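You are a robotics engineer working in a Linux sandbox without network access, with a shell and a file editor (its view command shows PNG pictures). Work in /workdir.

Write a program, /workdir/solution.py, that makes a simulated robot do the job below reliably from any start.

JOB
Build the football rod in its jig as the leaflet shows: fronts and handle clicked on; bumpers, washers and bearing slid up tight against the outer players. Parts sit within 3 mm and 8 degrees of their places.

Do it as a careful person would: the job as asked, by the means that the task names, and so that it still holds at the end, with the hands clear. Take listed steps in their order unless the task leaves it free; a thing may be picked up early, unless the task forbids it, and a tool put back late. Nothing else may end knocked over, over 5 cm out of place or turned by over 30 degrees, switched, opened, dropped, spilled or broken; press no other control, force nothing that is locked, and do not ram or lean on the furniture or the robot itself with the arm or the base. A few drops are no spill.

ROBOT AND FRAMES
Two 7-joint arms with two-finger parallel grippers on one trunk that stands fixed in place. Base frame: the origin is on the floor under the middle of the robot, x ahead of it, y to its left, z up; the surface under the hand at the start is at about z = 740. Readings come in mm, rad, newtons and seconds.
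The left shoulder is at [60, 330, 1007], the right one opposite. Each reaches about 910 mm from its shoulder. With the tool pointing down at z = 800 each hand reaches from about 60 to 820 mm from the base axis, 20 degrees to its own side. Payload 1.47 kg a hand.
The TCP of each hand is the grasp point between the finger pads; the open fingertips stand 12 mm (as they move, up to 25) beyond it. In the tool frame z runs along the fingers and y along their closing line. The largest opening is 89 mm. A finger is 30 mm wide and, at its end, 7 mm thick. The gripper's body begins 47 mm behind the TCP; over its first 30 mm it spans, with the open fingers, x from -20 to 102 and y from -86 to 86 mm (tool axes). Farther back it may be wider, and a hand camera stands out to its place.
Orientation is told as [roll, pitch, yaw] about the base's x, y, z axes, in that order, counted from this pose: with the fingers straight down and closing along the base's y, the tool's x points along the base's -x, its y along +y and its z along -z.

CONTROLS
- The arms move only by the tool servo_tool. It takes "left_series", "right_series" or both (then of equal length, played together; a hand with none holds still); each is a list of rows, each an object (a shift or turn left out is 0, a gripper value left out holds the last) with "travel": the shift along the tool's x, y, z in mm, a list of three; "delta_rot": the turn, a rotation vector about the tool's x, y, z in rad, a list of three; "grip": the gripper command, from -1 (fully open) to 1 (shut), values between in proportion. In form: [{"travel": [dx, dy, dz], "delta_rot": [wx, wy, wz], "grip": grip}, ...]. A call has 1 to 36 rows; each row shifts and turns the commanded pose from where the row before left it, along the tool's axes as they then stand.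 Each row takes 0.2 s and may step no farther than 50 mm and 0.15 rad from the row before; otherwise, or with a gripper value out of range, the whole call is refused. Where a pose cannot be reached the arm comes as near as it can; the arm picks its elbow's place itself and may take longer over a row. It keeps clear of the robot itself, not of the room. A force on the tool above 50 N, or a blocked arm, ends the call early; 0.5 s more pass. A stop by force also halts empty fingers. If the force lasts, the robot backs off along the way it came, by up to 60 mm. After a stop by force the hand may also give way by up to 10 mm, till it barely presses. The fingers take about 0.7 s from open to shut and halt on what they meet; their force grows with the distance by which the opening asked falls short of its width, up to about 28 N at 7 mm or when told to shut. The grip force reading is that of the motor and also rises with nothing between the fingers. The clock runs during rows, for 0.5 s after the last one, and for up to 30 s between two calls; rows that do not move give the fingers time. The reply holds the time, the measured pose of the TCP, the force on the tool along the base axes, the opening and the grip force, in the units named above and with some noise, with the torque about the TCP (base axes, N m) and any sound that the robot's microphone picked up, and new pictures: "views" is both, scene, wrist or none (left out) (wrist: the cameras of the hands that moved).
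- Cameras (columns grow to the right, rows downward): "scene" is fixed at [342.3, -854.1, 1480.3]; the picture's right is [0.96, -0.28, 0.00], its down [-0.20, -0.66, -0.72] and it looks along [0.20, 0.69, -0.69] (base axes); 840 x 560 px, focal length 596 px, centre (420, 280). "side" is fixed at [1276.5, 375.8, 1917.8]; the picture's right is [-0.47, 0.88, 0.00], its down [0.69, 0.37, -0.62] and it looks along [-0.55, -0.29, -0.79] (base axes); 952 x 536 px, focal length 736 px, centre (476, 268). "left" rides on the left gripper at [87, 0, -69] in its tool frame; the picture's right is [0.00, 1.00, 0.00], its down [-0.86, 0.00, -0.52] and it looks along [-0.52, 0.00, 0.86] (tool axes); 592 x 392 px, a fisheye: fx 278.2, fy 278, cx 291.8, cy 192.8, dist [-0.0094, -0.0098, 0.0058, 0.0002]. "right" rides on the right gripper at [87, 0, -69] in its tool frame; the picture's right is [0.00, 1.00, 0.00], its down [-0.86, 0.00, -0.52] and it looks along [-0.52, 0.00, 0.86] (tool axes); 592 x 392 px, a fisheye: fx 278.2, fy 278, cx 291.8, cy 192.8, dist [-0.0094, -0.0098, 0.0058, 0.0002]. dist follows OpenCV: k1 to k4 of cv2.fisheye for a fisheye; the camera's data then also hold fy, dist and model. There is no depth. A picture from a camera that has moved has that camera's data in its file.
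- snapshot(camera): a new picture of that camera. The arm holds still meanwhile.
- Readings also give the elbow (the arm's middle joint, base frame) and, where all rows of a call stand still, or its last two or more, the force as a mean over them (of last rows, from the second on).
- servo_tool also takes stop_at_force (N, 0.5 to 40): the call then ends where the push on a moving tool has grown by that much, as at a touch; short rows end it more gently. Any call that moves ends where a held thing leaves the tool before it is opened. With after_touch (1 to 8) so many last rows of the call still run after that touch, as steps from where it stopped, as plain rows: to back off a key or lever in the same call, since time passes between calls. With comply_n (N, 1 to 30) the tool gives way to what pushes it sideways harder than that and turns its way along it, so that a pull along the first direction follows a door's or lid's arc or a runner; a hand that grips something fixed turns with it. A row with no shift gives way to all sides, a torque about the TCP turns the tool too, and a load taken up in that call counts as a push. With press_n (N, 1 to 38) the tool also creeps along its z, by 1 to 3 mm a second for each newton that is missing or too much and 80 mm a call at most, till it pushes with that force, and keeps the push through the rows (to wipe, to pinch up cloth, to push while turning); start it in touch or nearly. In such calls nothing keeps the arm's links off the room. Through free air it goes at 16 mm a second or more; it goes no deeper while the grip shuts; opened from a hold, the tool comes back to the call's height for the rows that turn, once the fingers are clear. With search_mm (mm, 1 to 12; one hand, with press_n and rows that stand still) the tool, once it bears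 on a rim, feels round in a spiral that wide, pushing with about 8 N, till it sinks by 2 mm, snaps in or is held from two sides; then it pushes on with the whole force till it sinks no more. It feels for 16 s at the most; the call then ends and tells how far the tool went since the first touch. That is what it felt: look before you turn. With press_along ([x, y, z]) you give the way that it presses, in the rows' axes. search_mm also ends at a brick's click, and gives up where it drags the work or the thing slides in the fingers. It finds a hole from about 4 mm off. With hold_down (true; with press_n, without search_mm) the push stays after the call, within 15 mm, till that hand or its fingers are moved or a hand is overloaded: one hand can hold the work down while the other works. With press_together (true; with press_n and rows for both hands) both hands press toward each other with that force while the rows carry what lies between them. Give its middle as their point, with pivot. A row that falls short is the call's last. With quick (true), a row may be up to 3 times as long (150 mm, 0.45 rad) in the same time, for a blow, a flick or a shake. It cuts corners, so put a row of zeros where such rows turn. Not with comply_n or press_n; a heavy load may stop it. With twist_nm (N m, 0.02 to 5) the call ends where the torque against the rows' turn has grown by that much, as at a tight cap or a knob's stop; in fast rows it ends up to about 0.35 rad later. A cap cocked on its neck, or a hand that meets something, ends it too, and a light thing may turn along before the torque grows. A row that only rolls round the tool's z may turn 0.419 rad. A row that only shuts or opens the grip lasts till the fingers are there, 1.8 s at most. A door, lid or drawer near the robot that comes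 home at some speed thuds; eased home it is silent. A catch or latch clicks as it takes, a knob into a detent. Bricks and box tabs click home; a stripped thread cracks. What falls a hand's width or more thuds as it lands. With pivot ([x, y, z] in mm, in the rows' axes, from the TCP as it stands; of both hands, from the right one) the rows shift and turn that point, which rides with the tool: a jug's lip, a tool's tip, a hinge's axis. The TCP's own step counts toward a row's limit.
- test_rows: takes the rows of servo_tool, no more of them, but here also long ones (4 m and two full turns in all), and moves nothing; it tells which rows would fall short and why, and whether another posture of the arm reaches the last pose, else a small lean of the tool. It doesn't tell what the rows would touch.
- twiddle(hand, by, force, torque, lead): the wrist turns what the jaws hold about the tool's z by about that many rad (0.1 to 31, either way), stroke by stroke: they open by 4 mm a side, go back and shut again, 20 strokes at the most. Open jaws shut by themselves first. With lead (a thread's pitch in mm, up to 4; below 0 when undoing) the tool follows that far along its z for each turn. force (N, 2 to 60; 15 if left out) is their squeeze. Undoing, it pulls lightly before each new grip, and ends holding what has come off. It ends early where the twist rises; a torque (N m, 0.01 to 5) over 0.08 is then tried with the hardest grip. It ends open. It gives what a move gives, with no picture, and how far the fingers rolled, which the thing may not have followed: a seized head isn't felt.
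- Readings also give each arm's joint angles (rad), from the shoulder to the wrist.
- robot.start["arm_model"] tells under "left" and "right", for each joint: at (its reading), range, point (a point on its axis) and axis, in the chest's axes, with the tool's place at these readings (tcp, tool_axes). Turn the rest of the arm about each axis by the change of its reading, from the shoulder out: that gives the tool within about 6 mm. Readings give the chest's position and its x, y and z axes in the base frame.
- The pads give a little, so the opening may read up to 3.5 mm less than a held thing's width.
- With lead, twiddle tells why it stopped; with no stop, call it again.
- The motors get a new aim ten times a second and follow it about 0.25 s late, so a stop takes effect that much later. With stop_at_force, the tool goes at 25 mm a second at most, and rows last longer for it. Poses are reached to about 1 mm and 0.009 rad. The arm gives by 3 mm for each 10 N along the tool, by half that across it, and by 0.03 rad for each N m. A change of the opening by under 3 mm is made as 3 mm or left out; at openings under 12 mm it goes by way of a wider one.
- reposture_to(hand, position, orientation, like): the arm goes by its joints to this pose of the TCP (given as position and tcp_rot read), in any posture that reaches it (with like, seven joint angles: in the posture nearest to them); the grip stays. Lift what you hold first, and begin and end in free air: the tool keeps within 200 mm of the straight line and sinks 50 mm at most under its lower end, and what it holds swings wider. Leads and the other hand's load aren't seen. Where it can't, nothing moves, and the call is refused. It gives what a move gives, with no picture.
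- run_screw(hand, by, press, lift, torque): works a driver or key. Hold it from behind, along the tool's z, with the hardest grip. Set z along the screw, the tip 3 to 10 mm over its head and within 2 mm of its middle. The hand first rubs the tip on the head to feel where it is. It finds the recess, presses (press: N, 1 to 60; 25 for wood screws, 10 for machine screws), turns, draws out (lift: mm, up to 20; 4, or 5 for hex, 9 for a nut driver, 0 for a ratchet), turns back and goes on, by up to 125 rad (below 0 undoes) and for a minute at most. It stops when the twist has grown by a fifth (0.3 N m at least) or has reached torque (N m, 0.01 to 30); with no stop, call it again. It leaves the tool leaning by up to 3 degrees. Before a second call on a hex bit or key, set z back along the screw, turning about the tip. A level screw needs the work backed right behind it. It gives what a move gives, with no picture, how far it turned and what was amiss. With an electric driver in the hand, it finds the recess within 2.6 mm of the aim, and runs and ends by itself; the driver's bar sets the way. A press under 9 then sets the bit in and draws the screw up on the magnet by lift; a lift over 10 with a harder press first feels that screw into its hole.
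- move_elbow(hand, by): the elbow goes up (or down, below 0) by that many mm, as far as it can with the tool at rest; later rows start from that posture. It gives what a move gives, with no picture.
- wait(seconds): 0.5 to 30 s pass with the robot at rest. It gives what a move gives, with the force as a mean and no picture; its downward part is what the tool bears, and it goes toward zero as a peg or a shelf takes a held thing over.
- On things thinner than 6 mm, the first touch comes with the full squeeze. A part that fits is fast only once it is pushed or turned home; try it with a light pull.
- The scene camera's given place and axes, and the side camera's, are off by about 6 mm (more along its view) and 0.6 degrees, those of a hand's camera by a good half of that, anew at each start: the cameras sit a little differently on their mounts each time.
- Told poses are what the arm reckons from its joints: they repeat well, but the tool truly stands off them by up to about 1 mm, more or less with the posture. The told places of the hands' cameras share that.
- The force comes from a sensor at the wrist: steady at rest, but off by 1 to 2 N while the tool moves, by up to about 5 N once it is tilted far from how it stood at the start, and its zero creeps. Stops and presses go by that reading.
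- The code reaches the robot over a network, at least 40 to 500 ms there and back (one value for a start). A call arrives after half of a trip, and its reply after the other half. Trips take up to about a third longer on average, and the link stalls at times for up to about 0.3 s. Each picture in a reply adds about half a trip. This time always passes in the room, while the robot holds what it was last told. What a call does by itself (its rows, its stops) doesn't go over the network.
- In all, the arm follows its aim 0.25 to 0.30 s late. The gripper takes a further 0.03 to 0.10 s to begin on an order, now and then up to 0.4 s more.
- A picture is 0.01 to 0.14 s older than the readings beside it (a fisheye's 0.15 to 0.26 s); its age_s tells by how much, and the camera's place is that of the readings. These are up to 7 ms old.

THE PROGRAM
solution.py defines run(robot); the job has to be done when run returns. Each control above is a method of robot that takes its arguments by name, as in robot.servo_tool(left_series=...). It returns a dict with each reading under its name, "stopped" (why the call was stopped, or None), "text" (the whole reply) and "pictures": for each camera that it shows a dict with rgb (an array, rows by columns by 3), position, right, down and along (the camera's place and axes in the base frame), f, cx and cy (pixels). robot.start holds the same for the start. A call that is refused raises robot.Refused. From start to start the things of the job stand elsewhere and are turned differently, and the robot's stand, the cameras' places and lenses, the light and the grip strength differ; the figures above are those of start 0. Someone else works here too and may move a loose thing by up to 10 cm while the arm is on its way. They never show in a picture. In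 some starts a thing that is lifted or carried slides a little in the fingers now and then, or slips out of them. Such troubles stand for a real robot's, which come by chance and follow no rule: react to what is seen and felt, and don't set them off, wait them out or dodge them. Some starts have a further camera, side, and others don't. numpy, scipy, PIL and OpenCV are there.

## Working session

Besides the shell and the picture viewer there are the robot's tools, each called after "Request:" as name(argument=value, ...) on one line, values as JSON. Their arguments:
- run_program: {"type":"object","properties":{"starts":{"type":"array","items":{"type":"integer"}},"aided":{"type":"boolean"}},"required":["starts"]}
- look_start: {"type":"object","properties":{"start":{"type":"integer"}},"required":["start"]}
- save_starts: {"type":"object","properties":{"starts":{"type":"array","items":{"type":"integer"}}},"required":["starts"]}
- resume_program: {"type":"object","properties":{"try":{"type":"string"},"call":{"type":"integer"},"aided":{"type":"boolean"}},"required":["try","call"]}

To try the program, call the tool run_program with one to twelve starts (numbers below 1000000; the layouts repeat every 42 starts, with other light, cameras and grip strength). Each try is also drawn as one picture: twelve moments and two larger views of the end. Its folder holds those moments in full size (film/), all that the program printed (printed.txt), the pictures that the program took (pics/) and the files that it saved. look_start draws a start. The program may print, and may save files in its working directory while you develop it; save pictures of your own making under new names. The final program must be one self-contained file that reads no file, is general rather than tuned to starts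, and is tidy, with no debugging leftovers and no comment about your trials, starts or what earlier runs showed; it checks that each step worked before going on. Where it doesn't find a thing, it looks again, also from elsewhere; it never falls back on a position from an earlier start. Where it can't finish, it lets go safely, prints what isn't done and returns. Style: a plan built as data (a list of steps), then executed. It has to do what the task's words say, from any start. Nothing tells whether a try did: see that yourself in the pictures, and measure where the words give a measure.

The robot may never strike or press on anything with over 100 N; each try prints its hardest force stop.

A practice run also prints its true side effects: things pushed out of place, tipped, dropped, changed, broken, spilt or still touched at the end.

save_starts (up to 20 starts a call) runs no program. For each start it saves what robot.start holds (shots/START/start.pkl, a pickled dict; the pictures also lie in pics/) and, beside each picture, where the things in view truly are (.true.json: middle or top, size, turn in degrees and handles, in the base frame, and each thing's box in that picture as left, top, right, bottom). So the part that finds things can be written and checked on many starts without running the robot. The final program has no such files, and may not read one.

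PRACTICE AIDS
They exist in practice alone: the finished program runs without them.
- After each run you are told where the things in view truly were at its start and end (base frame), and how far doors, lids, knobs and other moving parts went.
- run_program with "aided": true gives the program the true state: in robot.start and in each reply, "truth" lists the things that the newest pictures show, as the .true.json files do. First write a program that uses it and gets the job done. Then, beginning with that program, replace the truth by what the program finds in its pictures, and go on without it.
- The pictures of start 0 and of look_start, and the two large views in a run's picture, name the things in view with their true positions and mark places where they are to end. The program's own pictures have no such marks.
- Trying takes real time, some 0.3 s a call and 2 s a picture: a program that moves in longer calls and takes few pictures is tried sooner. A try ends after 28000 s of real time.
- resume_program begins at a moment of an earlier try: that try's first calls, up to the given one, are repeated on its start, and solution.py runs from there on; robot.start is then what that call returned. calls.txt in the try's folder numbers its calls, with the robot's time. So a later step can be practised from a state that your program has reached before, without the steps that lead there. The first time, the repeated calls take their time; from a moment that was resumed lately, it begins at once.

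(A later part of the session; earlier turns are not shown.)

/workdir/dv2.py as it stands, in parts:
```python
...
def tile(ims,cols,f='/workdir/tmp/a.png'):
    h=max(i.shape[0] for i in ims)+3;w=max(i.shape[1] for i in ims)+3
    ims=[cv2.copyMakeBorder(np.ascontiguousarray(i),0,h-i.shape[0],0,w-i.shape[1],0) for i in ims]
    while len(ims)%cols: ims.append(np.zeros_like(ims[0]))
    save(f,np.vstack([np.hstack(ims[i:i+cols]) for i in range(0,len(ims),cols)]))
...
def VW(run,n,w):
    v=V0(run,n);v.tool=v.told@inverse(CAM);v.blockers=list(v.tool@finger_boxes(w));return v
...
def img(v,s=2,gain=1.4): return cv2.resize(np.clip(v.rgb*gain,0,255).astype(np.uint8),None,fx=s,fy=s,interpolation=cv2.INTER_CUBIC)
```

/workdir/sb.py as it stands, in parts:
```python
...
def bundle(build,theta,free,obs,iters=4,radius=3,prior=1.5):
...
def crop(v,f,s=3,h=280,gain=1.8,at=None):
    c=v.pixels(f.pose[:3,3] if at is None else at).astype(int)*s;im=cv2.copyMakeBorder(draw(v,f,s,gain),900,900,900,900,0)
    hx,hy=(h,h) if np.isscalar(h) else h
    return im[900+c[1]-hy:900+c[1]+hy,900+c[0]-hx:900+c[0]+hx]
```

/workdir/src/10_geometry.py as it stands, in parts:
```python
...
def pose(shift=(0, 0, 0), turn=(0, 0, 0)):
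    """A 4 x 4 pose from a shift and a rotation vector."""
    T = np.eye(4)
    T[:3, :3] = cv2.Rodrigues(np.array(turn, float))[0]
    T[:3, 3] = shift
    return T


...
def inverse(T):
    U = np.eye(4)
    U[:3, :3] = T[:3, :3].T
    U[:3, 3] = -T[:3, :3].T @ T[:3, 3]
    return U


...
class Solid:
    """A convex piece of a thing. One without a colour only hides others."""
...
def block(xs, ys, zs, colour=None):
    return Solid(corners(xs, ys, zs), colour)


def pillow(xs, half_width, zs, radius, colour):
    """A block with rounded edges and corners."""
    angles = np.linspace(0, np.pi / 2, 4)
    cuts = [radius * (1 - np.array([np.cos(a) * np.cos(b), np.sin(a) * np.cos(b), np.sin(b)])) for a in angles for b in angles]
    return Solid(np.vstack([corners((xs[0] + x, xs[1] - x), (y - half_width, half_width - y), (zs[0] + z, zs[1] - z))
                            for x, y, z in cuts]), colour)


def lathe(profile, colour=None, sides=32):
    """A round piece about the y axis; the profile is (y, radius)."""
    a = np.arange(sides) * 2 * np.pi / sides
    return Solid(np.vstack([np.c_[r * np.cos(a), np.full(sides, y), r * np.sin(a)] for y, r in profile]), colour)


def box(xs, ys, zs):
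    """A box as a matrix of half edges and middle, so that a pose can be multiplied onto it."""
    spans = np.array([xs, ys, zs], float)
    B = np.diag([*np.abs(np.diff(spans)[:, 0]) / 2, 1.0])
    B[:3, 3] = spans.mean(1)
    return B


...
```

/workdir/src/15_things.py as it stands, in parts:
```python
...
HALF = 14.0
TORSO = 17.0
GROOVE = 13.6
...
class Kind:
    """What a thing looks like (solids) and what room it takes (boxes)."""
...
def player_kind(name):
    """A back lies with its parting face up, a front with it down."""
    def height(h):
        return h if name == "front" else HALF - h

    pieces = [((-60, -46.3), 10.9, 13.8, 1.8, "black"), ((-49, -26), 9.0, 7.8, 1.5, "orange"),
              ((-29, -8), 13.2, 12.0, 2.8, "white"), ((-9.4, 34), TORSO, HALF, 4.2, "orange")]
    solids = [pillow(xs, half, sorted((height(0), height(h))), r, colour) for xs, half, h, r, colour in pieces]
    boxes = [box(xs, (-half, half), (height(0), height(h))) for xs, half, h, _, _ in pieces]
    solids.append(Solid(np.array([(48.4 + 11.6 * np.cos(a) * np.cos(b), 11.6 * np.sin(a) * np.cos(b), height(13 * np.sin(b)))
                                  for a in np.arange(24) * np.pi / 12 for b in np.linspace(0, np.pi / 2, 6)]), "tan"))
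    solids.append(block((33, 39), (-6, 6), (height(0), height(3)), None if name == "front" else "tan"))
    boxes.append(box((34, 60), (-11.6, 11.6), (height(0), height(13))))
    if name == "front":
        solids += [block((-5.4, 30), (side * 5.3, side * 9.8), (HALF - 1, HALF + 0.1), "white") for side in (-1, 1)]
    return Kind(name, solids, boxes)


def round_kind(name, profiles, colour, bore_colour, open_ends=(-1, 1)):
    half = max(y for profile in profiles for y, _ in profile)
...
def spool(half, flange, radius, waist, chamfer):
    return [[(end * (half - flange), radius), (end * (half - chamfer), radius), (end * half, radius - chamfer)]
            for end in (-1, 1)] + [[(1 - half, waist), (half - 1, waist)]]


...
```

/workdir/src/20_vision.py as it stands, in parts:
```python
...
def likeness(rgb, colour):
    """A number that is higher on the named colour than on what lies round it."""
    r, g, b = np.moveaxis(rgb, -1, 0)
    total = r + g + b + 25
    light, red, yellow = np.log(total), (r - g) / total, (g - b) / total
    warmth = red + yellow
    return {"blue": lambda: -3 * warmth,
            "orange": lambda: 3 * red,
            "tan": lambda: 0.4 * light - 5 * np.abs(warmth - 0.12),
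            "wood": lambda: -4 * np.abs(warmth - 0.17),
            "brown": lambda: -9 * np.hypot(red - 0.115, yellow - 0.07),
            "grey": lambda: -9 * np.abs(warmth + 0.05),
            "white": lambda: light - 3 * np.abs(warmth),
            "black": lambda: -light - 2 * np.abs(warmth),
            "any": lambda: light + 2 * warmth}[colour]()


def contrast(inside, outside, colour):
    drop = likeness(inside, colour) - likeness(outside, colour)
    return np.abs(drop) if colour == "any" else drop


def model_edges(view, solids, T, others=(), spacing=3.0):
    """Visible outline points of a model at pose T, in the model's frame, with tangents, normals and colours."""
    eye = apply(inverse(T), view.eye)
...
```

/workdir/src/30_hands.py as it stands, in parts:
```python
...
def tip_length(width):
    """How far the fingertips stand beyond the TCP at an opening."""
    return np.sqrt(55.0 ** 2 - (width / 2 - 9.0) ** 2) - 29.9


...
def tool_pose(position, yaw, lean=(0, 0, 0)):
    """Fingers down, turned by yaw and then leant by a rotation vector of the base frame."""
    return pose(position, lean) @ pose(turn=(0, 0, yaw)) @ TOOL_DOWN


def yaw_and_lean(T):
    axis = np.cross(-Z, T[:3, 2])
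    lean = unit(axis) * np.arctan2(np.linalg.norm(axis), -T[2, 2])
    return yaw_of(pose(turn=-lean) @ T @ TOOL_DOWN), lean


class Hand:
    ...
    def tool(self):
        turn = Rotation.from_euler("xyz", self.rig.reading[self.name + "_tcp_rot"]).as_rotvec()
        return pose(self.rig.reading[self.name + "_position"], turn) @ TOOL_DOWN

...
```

View /workdir/tmp/a.png

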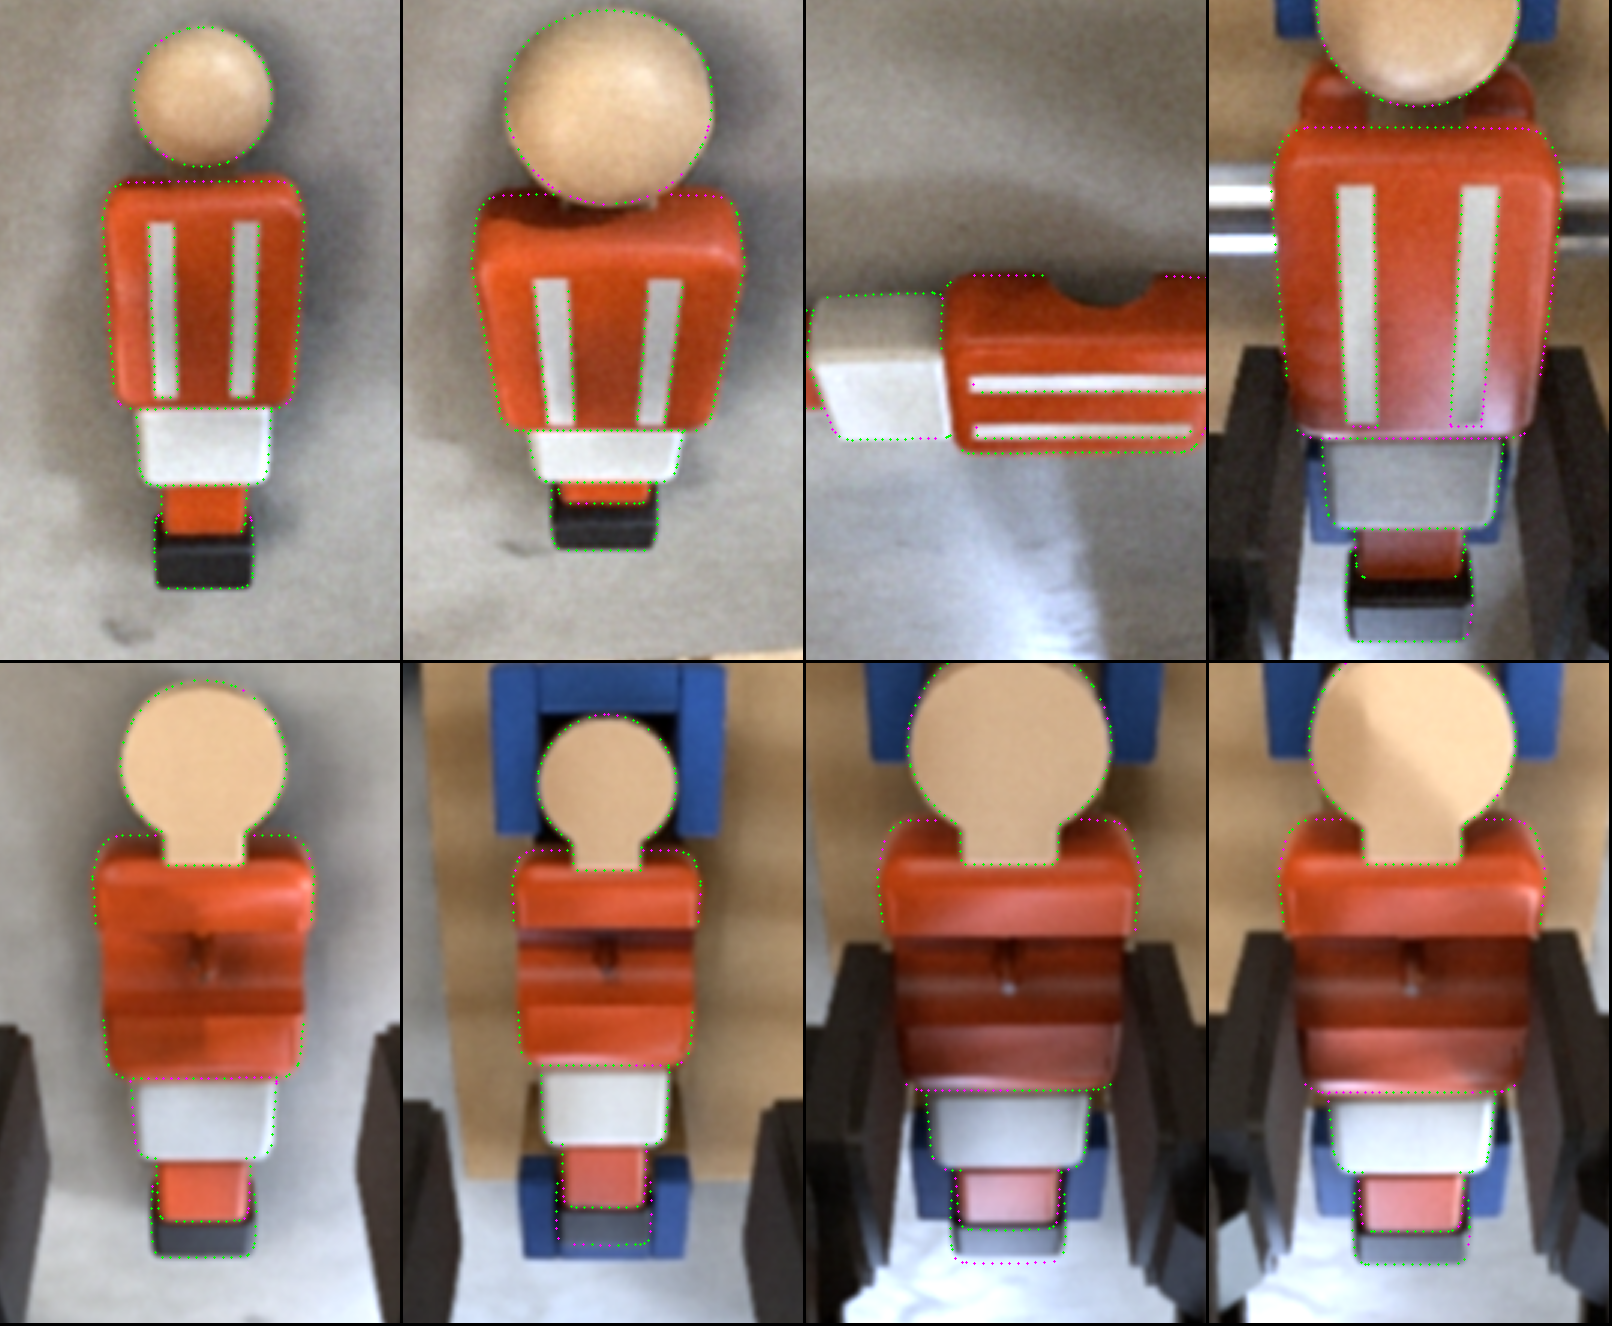

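```bash
cd /workdir && python - <<'E'
s=open('src/15_things.py').read()
a=s.index('    pieces = [((-60');b=s.index('    return Kind(name, solids, boxes)\n\n\ndef round_kind')
s=s[:a]+'''    pieces = [((-60, -45.9), 11.0, HALF, 2.5, "black"), ((-47.5, -26), 9.1, 8.6, 2.2, "orange"),
              ((-29.5, -8), 13.0, 13.0, 3.1, "white"), ((-9.6, 32.9), TORSO, HALF, 3.5, "orange")]
    solids = [pillow(xs, half, sorted((height(0), height(h))), r, colour) for xs, half, h, r, colour in pieces]
    boxes = [box(xs, (-half, half), (height(0), height(h))) for xs, half, h, _, _ in pieces]
    solids.append(Solid(np.array([(47.9 + 12 * np.cos(a) * np.cos(b), 11.8 * np.sin(a) * np.cos(b), height(1.2 + 12.8 * np.sin(b)))
                                  for a in np.arange(32) * np.pi / 16 for b in np.linspace(0, np.pi / 2, 7)]), "tan"))
    solids.append(block((32.8, 39), (-5.9, 5.9), (height(0), height(3)), None if name == "front" else "tan"))
    solids.append(block((GROOVE - 8, GROOVE + 8), (-17.6, 17.6), (height(-0.2), height(6))))
    boxes.append(box((33, 60), (-11.8, 11.8), (0, HALF)))
    if name == "front":
        solids += [block((-5.2, 29.2), (side * 4.95, side * 9.05), (HALF - 1, HALF + 0.1), "white") for side in (-1, 1)]
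'''+s[b:]
open('src/15_things.py','w').write(s)
E
cat > m17.py <<'E'
from dv2 import *
ims=[]
for r,ns in (('011',(256,263,265,268,291,297,333,339,342,348,366,373,379,399,407,409,415,442,446)),('012',None)):
  ns=ns or sorted(int(f.split('/')[-1][:3]) for f in glob.glob('runs/012_start0/pics/*right.png'))
  for n in ns:
    v=VW(r,n,50);print(r,n,v.tool[:3,3].round(1),round(yaw_and_lean(v.tool)[0],2));im=img(v,.65,1.8);cv2.putText(im,str(n),(150,20),0,.7,(255,255,0),2);ims.append(im)
tile(ims,5)
E
python m17.py
```

```text
011 256 [639.8  53.4 820.8] 1.57
011 263 [639.8  53.3 781.1] 1.56
011 265 [639.9  53.3 856.7] 1.56
011 268 [545.  282.2 813.5] 1.57
011 291 [639.5 -22.4 819.6] -1.57
011 297 [639.9 -21.7 780.3] -1.57
011 333 [639.9 101.3 822.9] 1.57
011 339 [640.2 101.2 783.4] 1.58
011 342 [640.5 101.3 858.9] 1.58
011 348 [544.3 268.6 815.2] 1.58
011 366 [639.5 -69.1 822.6] -1.57
011 373 [640.  -70.6 783.4] -1.57
011 379 [ 545.3 -521.6  815.2] -1.57
011 399 [ 639.3 -121.5  822.1] -1.57
011 407 [ 639.  -121.2  782.6] -1.57
011 409 [ 639.2 -122.1  857.5] -1.57
011 415 [ 545.  -531.1  811.9] -1.57
011 442 [ 639.6 -237.1  820.2] -1.57
011 446 [ 639.3 -236.7  780. ] -1.57
012 445 [ 543.5 -255.8  871.2] -1.57
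012 454 [ 639.7 -236.4  778.1] -1.56
012 456 [ 639.5 -237.   838.3] -1.56
012 460 [ 544.9 -570.8  810.1] -1.56
012 466 [ 544.7 -537.7  810.2] -1.56
012 468 [ 544.4 -489.   810.2] -1.57
012 472 [ 544.5 -487.6  810.3] -1.57
012 478 [ 544.7 -487.6  870.5] -1.56
012 480 [ 497.9 -400.3  949.6] -1.56
```

View /workdir/tmp/a.png

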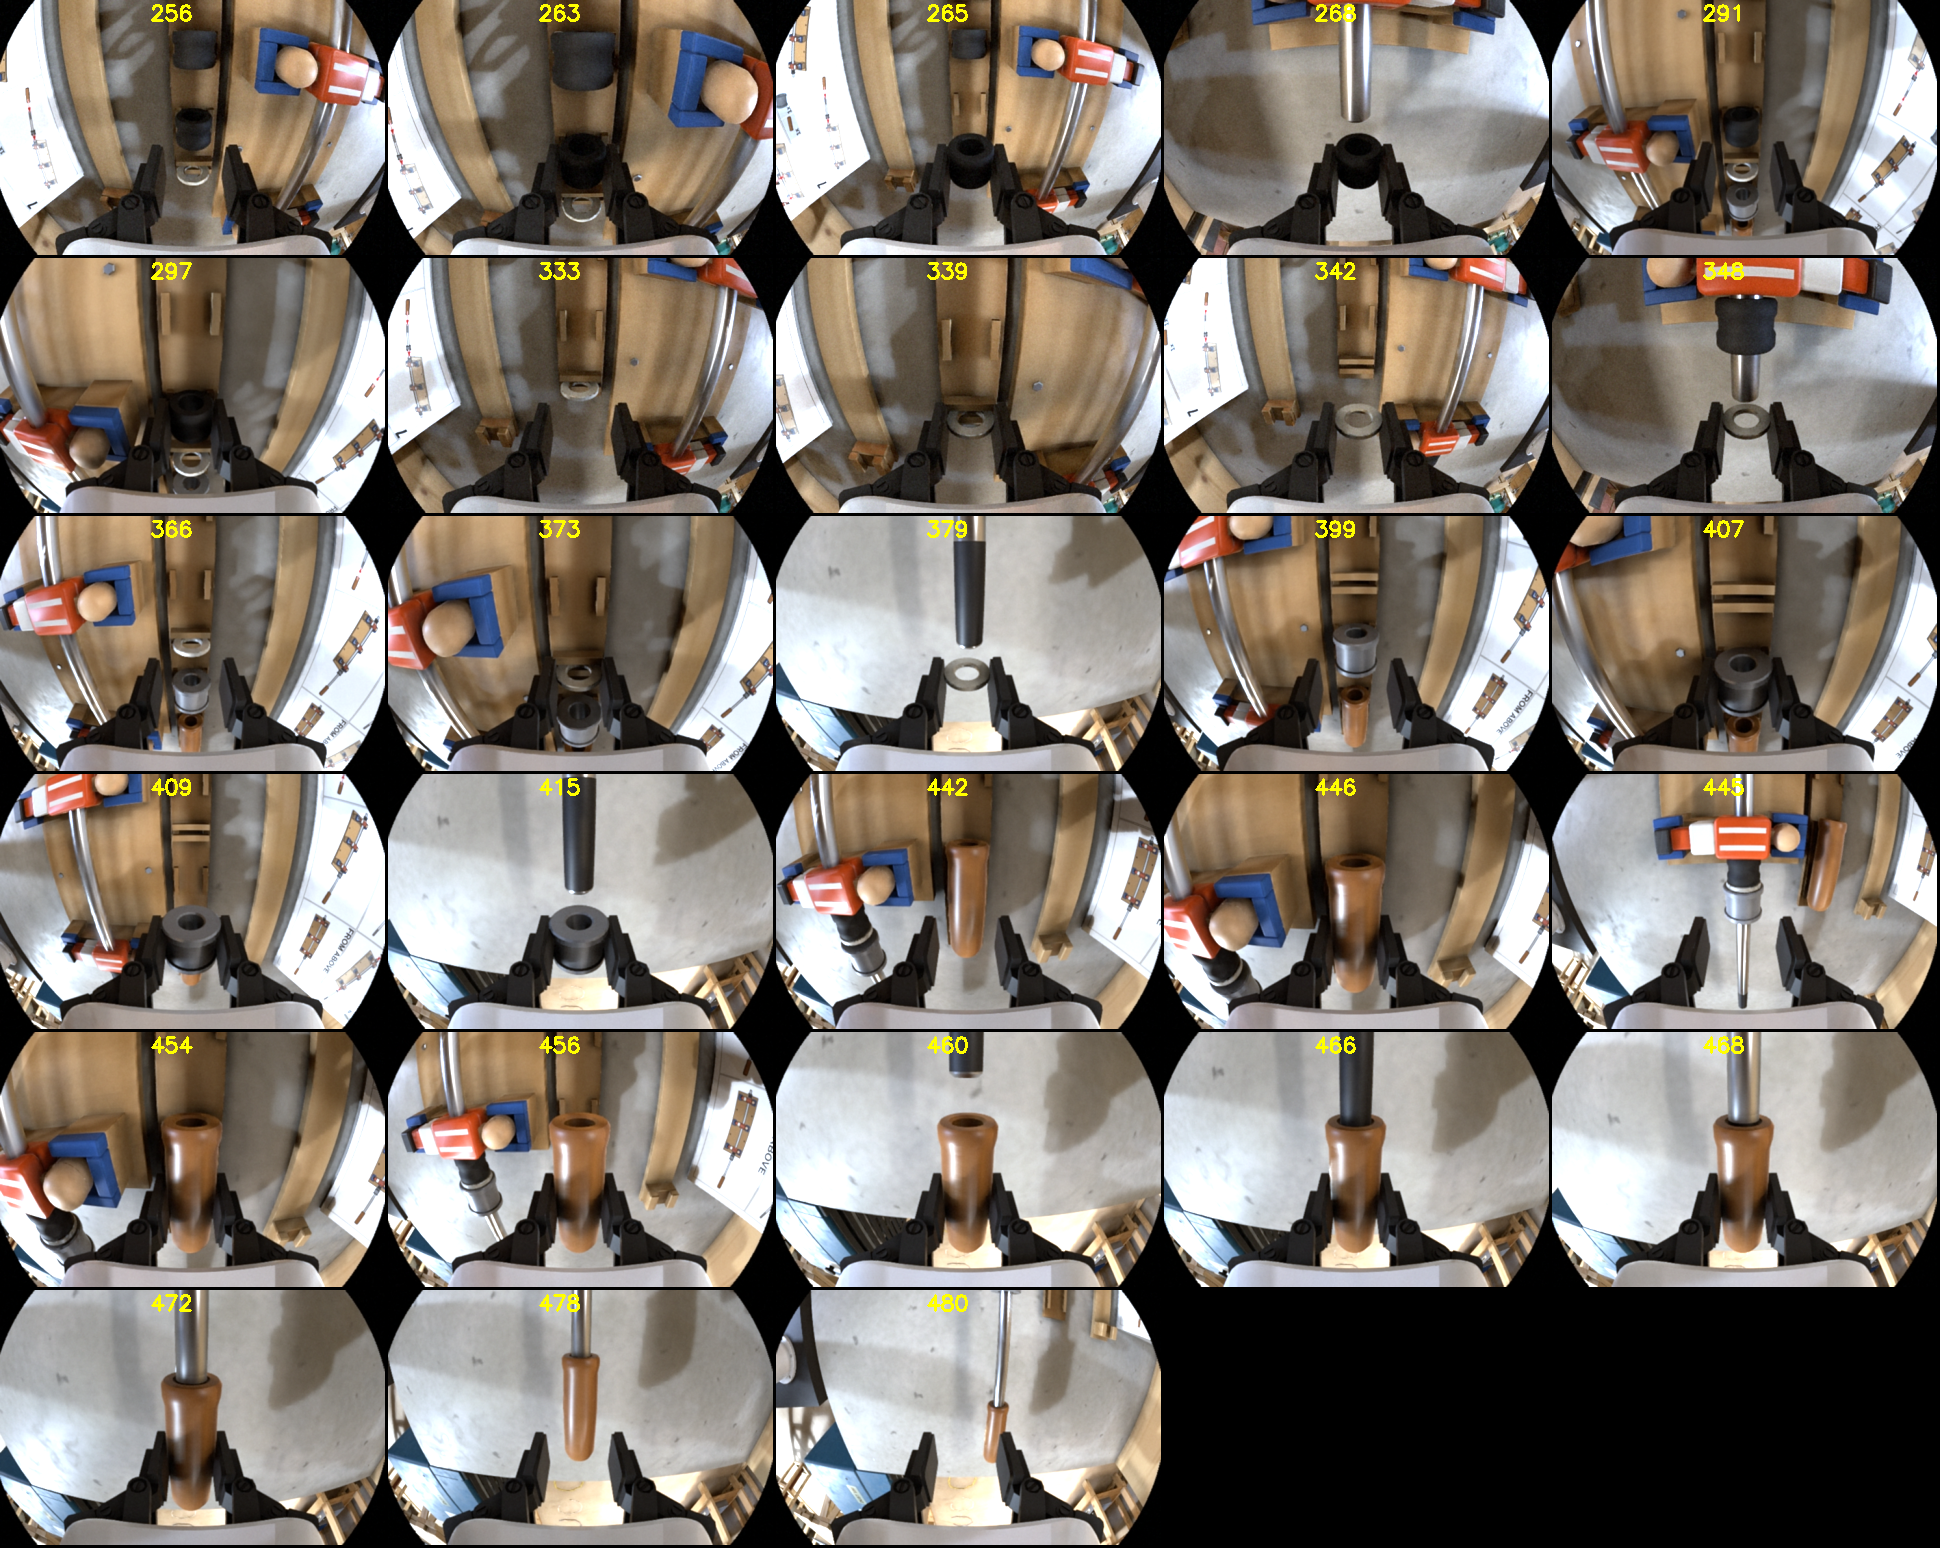

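```bash
cd /workdir && cat > m18.py <<'E'
from sb import *
import sys
def build(name,t):
    if name=='bumper': P,c,bc=spool(t['h'],t['fl'],t['r'],t['wa'],t['ch']),'black',None
    if name=='washer': P,c,bc=[[(-t['h'],t['r']),(t['h'],t['r'])]],'any','any'
    if name=='bearing': P,c,bc=spool(t['h'],t['fl'],t['r'],t['wa'],t['ch']),'grey','black'
    if name=='handle': P,c,bc=[[(t['h'],t['a']),(t['h']-2,t['b']),(t['h']-5,t['c']),(t['h']-12,t['d'])],[(46,t['e']),(20,t['f']),(-10,t['g']),(-38,t['i']),(-46,t['j']),(-52,t['k']),(-t['h'],t['l'])]],'brown','black'
    S=[lathe(p,c,48) for p in P]
    S+=[lathe([(e*(t['h']-1),t['bo']),(e*(t['h']+.1),t['bo'])],bc) for e in ((1,) if name=='handle' else (-1,1))]
    return S
def held(run,n,w,off,below,dia,name):
    v=VW(run,n,w);yaw=yaw_and_lean(v.tool)[0];s=np.sign(yaw)
    g=tool_pose((0,s*off,tip_length(dia)-below),s*np.pi/2)
    return dict(view=v,name=name,T=v.tool@inverse(g),sig=[.5,2,2,.05,0,.01])
def rack(run,n,w,y,z,name): return dict(view=VW(run,n,w),name=name,T=pose((640,y,z)),sig=[1.5,1.5,.4,.003,0,.02])
D={'bumper':(dict(h=12.5,fl=8,r=15,wa=14,ch=1.2,bo=8.7),[rack('011',256,45,48,763,'bumper'),rack('011',256,45,-17,763,'bumper'),rack('011',263,27,-17,763,'bumper'),rack('011',291,45,-17,763,'bumper'),held('011',268,27,5,7,27,'bumper'),held('011',306,27,5,7,27,'bumper'),held('011',265,27,5,7,27,'bumper'),dict(view=VW('011',348,31),name='bumper',T=pose((545.4,200,796)),sig=[1,2,1,.01,0,.01])]),
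'washer':(dict(h=2,r=16,bo=8.7),[rack('011',256,45,98,764,'washer'),rack('011',333,45,98,764,'washer'),rack('011',366,45,-67,764,'washer'),rack('011',291,45,-67,764,'washer'),held('011',342,31,3,5.3,32,'washer'),held('011',348,31,3,5.3,32,'washer'),held('011',375,31,3,5.3,32,'washer'),held('011',379,31,3,5.3,32,'washer')]),
'bearing':(dict(h=16.5,fl=4,r=19,wa=17,ch=.5,bo=8.7),[rack('011',366,45,-122,767,'bearing'),rack('011',399,50,-122,767,'bearing'),rack('008',71,34,-122,767,'bearing'),rack('008',117,46,-122,767,'bearing'),held('011',409,38,0,8,38,'bearing'),held('011',415,38,0,8,38,'bearing'),dict(view=VW('012',445,50),name='bearing',T=pose((545.4,-262,796)),sig=[1,2,1,.01,0,.01])]),
'handle':(dict(h=55,a=13.5,b=15.6,c=16,d=15,e=14.8,f=15.5,g=16,i=15.8,j=14,k=10,l=4,bo=8.7),[rack('011',442,45,-237,764,'handle'),rack('012',445,50,-237,764,'handle'),rack('008',37,50,-237,764,'handle'),rack('008',106,50,-237,764,'handle'),held('012',456,32,0,10,32,'handle'),held('012',460,32,0,10,32,'handle'),dict(view=VW('012',478,44),name='handle',T=pose((545.4,-489,796)),sig=[1,2,1,.01,0,.01])])}
ims=[]
for name in sys.argv[1:]:
    th,obs=D[name];print(name)
    th=bundle(build,th,[k for k in th if k!='h' and (k!='bo' or name!='bumper')],obs,4,prior=.7)
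    for o in obs: print(o['fit'].pose[:3,3].round(2),o['fit'].x.round(3),o['fit'].count)
    r=[crop(o['view'],o['fit'],3 if name!='handle' else 2,(150,200),2.2) if 0 else crop(o['view'],o['fit'],3,(120,150 if name!='handle' else 330),2.2) for o in obs]
    ims+=r+[r[0]*0]*(8-len(r))
tile(ims,8)
E
python m18.py bumper washer bearing
```

```text
bumper
0 [0.94, 0.78, 0.76, 0.79, 0.81, 1.0, 0.71, 1.0]
1 [0.95, 0.77, 0.84, 0.84, 0.88, 0.93, 0.75, 0.99]
2 [0.94, 0.76, 0.81, 0.87, 0.88, 0.93, 0.77, 1.0]
3 [0.92, 0.77, 0.81, 0.85, 0.86, 0.97, 0.78, 1.0]
{'fl': (8.05, 0.2), 'r': (14.83, 0.06), 'wa': (13.68, 0.1), 'ch': (1.4, 0.11)}
[639.66  47.45 763.03] [-0.336 -0.55   0.03  -0.     0.    -0.001] 77
[639.67 -17.34 762.99] [-0.33  -0.341 -0.006  0.    -0.     0.003] 77
[639.74 -17.36 762.94] [-0.26  -0.365 -0.062  0.     0.     0.003] 114
[638.63 -16.23 762.94] [-1.366  0.772 -0.059  0.    -0.    -0.   ] 74
[544.8  276.74 794.65] [-0.067 -0.527 -0.868 -0.018  0.     0.   ] 64
[ 545.2  -528.42  795.39] [ 0.02  -0.628 -0.181  0.016  0.    -0.   ] 59
[639.76  47.65 838.05] [-0.123 -0.74  -0.699 -0.017  0.    -0.   ] 67
[545.37 201.61 795.71] [-2.500e-02  1.608e+00 -2.940e-01  3.000e-03  0.000e+00  1.000e-03] 111
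washer
0 [0.75, 0.69, 0.61, 0.68, 0.98, 0.97, 0.91, 1.0]
1 [0.69, 0.69, 0.64, 0.68, 0.96, 0.95, 0.95, 1.0]
2 [0.7, 0.67, 0.6, 0.71, 0.98, 0.97, 0.93, 1.0]
3 [0.68, 0.67, 0.64, 0.67, 0.98, 0.95, 0.91, 1.0]
{'r': (15.77, 0.1), 'bo': (8.7, 0.7)}
[640.02  97.41 763.94] [ 0.018 -0.587 -0.056  0.    -0.    -0.001] 50
[641.58  97.36 763.98] [ 1.58e+00 -6.38e-01 -2.40e-02  0.00e+00 -0.00e+00  1.00e-03] 57
[640.2  -66.24 763.97] [ 0.198  0.763 -0.029 -0.    -0.    -0.001] 55
[638.83 -65.67 763.9 ] [-1.170e+00  1.331e+00 -1.010e-01 -0.000e+00  0.000e+00  1.000e-03] 49
[640.43  97.91 838.95] [-0.123 -0.327 -0.643  0.012  0.    -0.001] 57
[544.24 265.4  795.11] [-0.075 -0.195 -0.731  0.018  0.    -0.001] 57
[639.33 -66.32 838.74] [-0.032  0.513 -0.946 -0.006  0.    -0.001] 57
[ 545.38 -518.38  794.53] [-2.000e-03  1.070e-01 -1.319e+00 -1.700e-02  0.000e+00 -1.000e-03] 57
bearing
0 [0.71, 0.75, 0.69, 0.87, 0.61, 0.3, 0.11]
1 [0.73, 0.8, 0.71, 0.9, 0.68, 0.33, 0.21]
2 [0.76, 0.78, 0.83, 0.85, 0.74, 0.34, 0.2]
3 [0.81, 0.82, 0.85, 0.92, 0.71, 0.34, 0.14]
{'fl': (4.5, 0.47), 'r': (18.97, 0.15), 'wa': (17.15, 0.15), 'ch': (0.99, 0.2), 'bo': (7.77, 0.16)}
[ 640.36 -121.36  766.94] [ 0.361  0.637 -0.055  0.    -0.    -0.002] 91
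[ 640.44 -121.74  767.01] [ 0.442  0.265  0.007  0.    -0.     0.001] 116
[ 639.38 -121.71  766.95] [-0.616  0.29  -0.047  0.    -0.     0.004] 61
[ 639.73 -121.54  766.99] [-0.272  0.46  -0.014  0.     0.    -0.002] 61
[ 639.14 -122.58  841.51] [-0.065 -0.481  0.192  0.02  -0.     0.001] 124
[ 544.94 -532.41  795.52] [-7.900e-02 -1.317e+00 -1.860e-01  1.500e-02 -0.000e+00  1.000e-03] 116
[ 544.85 -260.99  795.85] [-0.554  1.011 -0.153 -0.    -0.    -0.   ] 101
```

View /workdir/tmp/a.png

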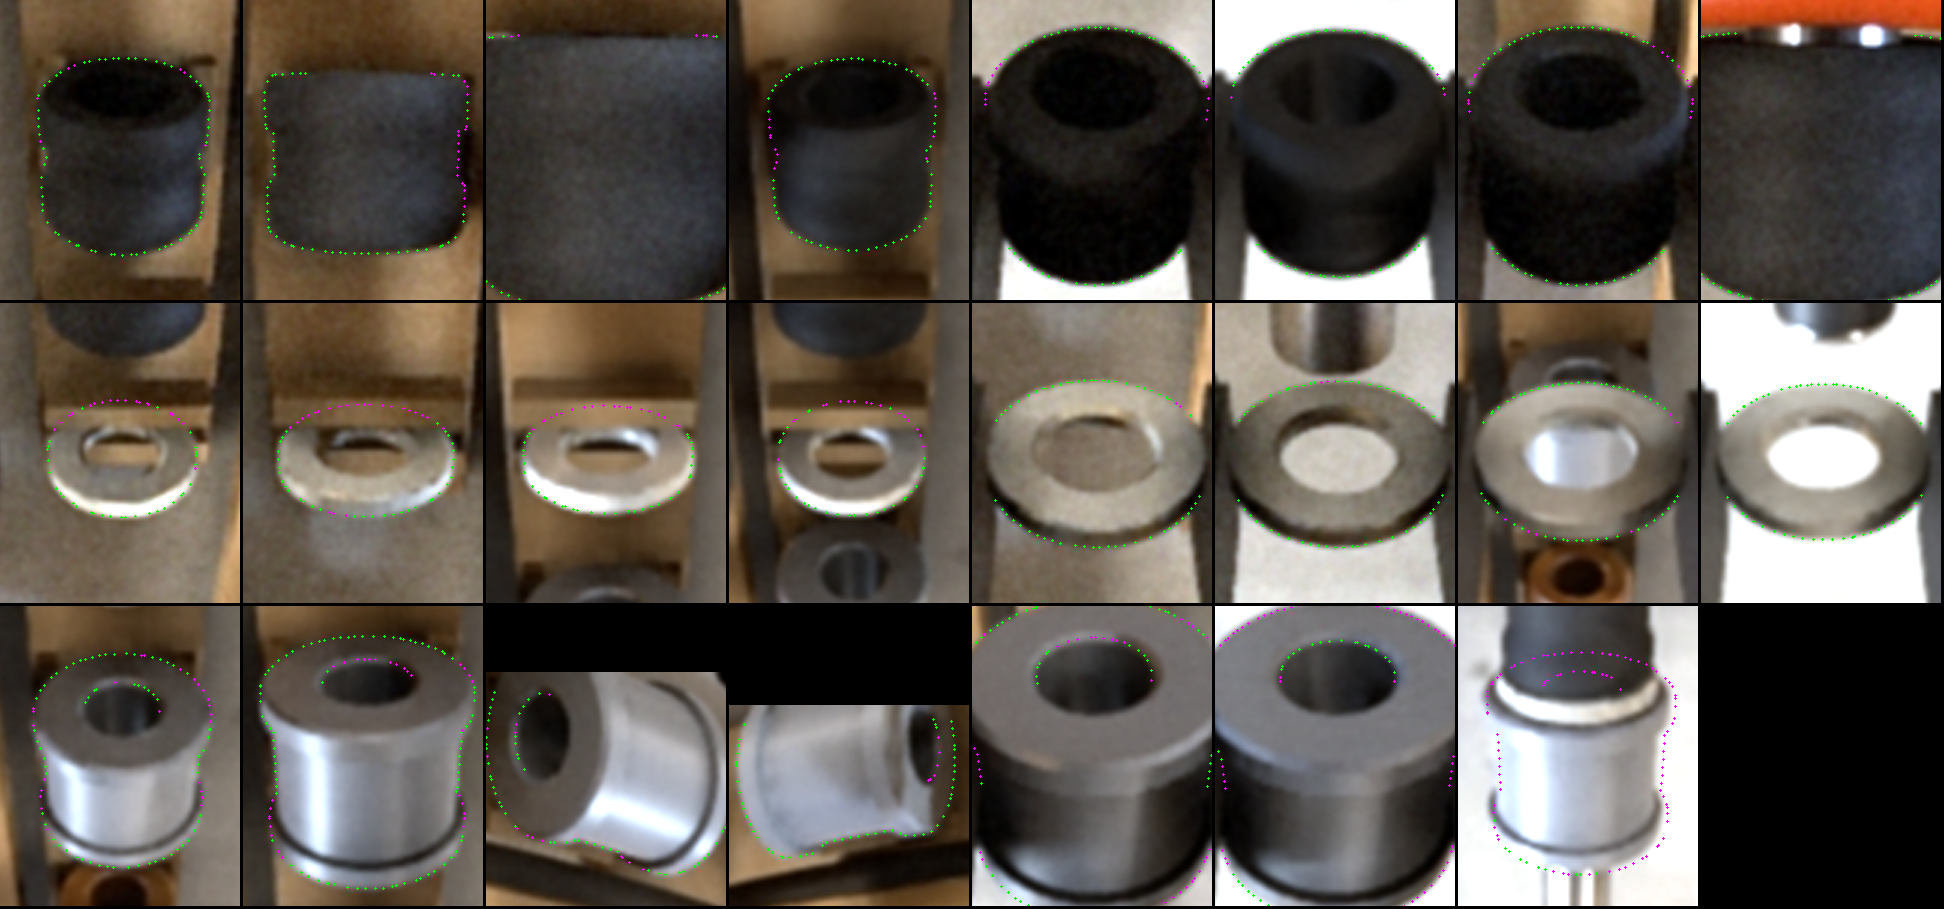

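```bash
cd /workdir && python - <<'E'
s=open('src/20_vision.py').read()
s=s.replace('''            "grey": lambda: -9 * np.abs(warmth + 0.05),
''','')
s=s.replace('''            "black": lambda: -light - 2 * np.abs(warmth),
            "any": lambda: light + 2 * warmth}[colour]()


def contrast(inside, outside, colour):
    drop = likeness(inside, colour) - likeness(outside, colour)
    return np.abs(drop) if colour == "any" else drop
''','''            "black": lambda: -light - 2 * np.abs(warmth),
            "light": lambda: light,
            "warm": lambda: 4 * warmth}[colour]()


def contrast(inside, outside, colour):
    """How much an edge looks like the border of that colour. Metal and holes show any change."""
    if colour in ("metal", "hole"):
        return np.hypot(contrast(inside, outside, "light"), contrast(inside, outside, "warm"))
    return likeness(inside, colour) - likeness(outside, colour)
''')
open('src/20_vision.py','w').write(s)
s=open('m18.py').read()
s=s.replace("'any','any'","'metal','hole'").replace("'grey','black'","'metal','hole'").replace("(e*(t['h']-1),t['bo'])","(e*(t['h']),t['bo'])")
open('m18.py','w').write(s)
E
python m18.py washer bearing handle
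```

```text
washer
0 [0.71, 0.6, 0.63, 0.77, 0.7, 0.72, 0.82, 0.75]
1 [0.71, 0.68, 0.66, 0.74, 0.85, 0.86, 0.91, 0.88]
2 [0.7, 0.69, 0.68, 0.77, 0.91, 0.88, 0.91, 0.92]
3 [0.68, 0.72, 0.71, 0.71, 0.92, 0.9, 0.93, 0.91]
{'r': (15.66, 0.09), 'bo': (9.1, 0.09)}
[639.99  97.66 763.97] [-0.008 -0.34  -0.027  0.    -0.     0.001] 76
[641.58  97.62 763.99] [ 1.576 -0.38  -0.01   0.     0.     0.   ] 86
[640.11 -66.37 763.98] [ 0.112  0.627 -0.018 -0.     0.    -0.003] 83
[638.73 -65.72 763.92] [-1.271  1.281 -0.081 -0.     0.    -0.   ] 75
[640.43  97.75 839.18] [-0.129 -0.488 -0.413  0.003  0.    -0.001] 98
[544.29 265.18 795.33] [-0.027 -0.411 -0.507  0.007  0.    -0.001] 99
[639.29 -66.15 838.97] [-0.076  0.679 -0.722  0.003 -0.    -0.001] 95
[ 545.39 -518.11  794.86] [ 0.009  0.382 -0.997 -0.009  0.    -0.001] 94
bearing
0 [0.79, 0.83, 0.8, 0.88, 0.51, 0.8, 0.59]
1 [0.79, 0.88, 0.92, 0.91, 0.57, 0.86, 0.66]
2 [0.86, 0.85, 0.91, 0.89, 0.65, 0.93, 0.66]
3 [0.86, 0.8, 0.89, 0.92, 0.64, 0.94, 0.65]
{'fl': (4.7, 0.42), 'r': (18.63, 0.12), 'wa': (17.1, 0.13), 'ch': (0.5, 0.16), 'bo': (8.04, 0.1)}
[ 640.39 -121.51  766.95] [ 0.387  0.491 -0.048  0.    -0.    -0.003] 102
[ 640.4  -121.77  766.95] [ 0.404  0.225 -0.048  0.    -0.     0.002] 128
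[ 639.32 -122.23  767.  ] [-0.682 -0.23  -0.002  0.     0.     0.007] 76
[ 639.63 -121.52  766.96] [-0.374  0.485 -0.044  0.    -0.    -0.004] 61
[ 639.21 -123.33  840.74] [ 7.00e-03 -1.23e+00 -5.76e-01  4.30e-02  0.00e+00  1.00e-03] 134
[ 545.   -531.76  795.96] [-0.017 -0.668  0.255  0.036  0.     0.001] 150
[ 543.98 -260.55  795.53] [-1.42   1.447 -0.471 -0.    -0.    -0.   ] 108
handle
0 [0.47, 0.63, 0.37, 0.66, 0.56, 0.82, 0.88]
1 [0.52, 0.66, 0.37, 0.68, 0.61, 0.82, 0.79]
2 [0.62, 0.7, 0.35, 0.68, 0.7, 0.82, 0.85]
3 [0.6, 0.68, 0.41, 0.68, 0.68, 0.83, 0.9]
{'a': (14.04, 0.29), 'b': (15.95, 0.15), 'c': (16.16, 0.14), 'd': (15.39, 0.17), 'e': (14.23, 0.38), 'f': (15.95, 0.38), 'g': (15.75, 0.38), 'i': (15.72, 0.16), 'j': (15.1, 0.17), 'k': (12.35, 0.26), 'l': (4.0, 0.7), 'bo': (7.76, 0.22)}
[ 639.77 -238.12  764.18] [-2.250e-01 -1.119e+00  1.810e-01 -0.000e+00 -0.000e+00  1.000e-03] 202
[ 638.9  -237.21  763.97] [-1.101 -0.21  -0.031  0.    -0.    -0.007] 132
[ 639.03 -237.55  763.95] [-0.974 -0.55  -0.046  0.    -0.     0.009] 97
[ 638.7  -236.98  763.97] [-1.297e+00  1.900e-02 -3.100e-02  0.000e+00 -0.000e+00 -1.000e-03] 74
[ 639.59 -238.77  823.61] [ 0.08  -1.785  0.005 -0.009  0.    -0.007] 213
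[ 544.93 -570.89  795.7 ] [-0.021 -0.143  0.227 -0.024  0.    -0.006] 216
[ 545.86 -488.24  796.01] [ 0.465  0.761  0.01  -0.007  0.     0.002] 177
```

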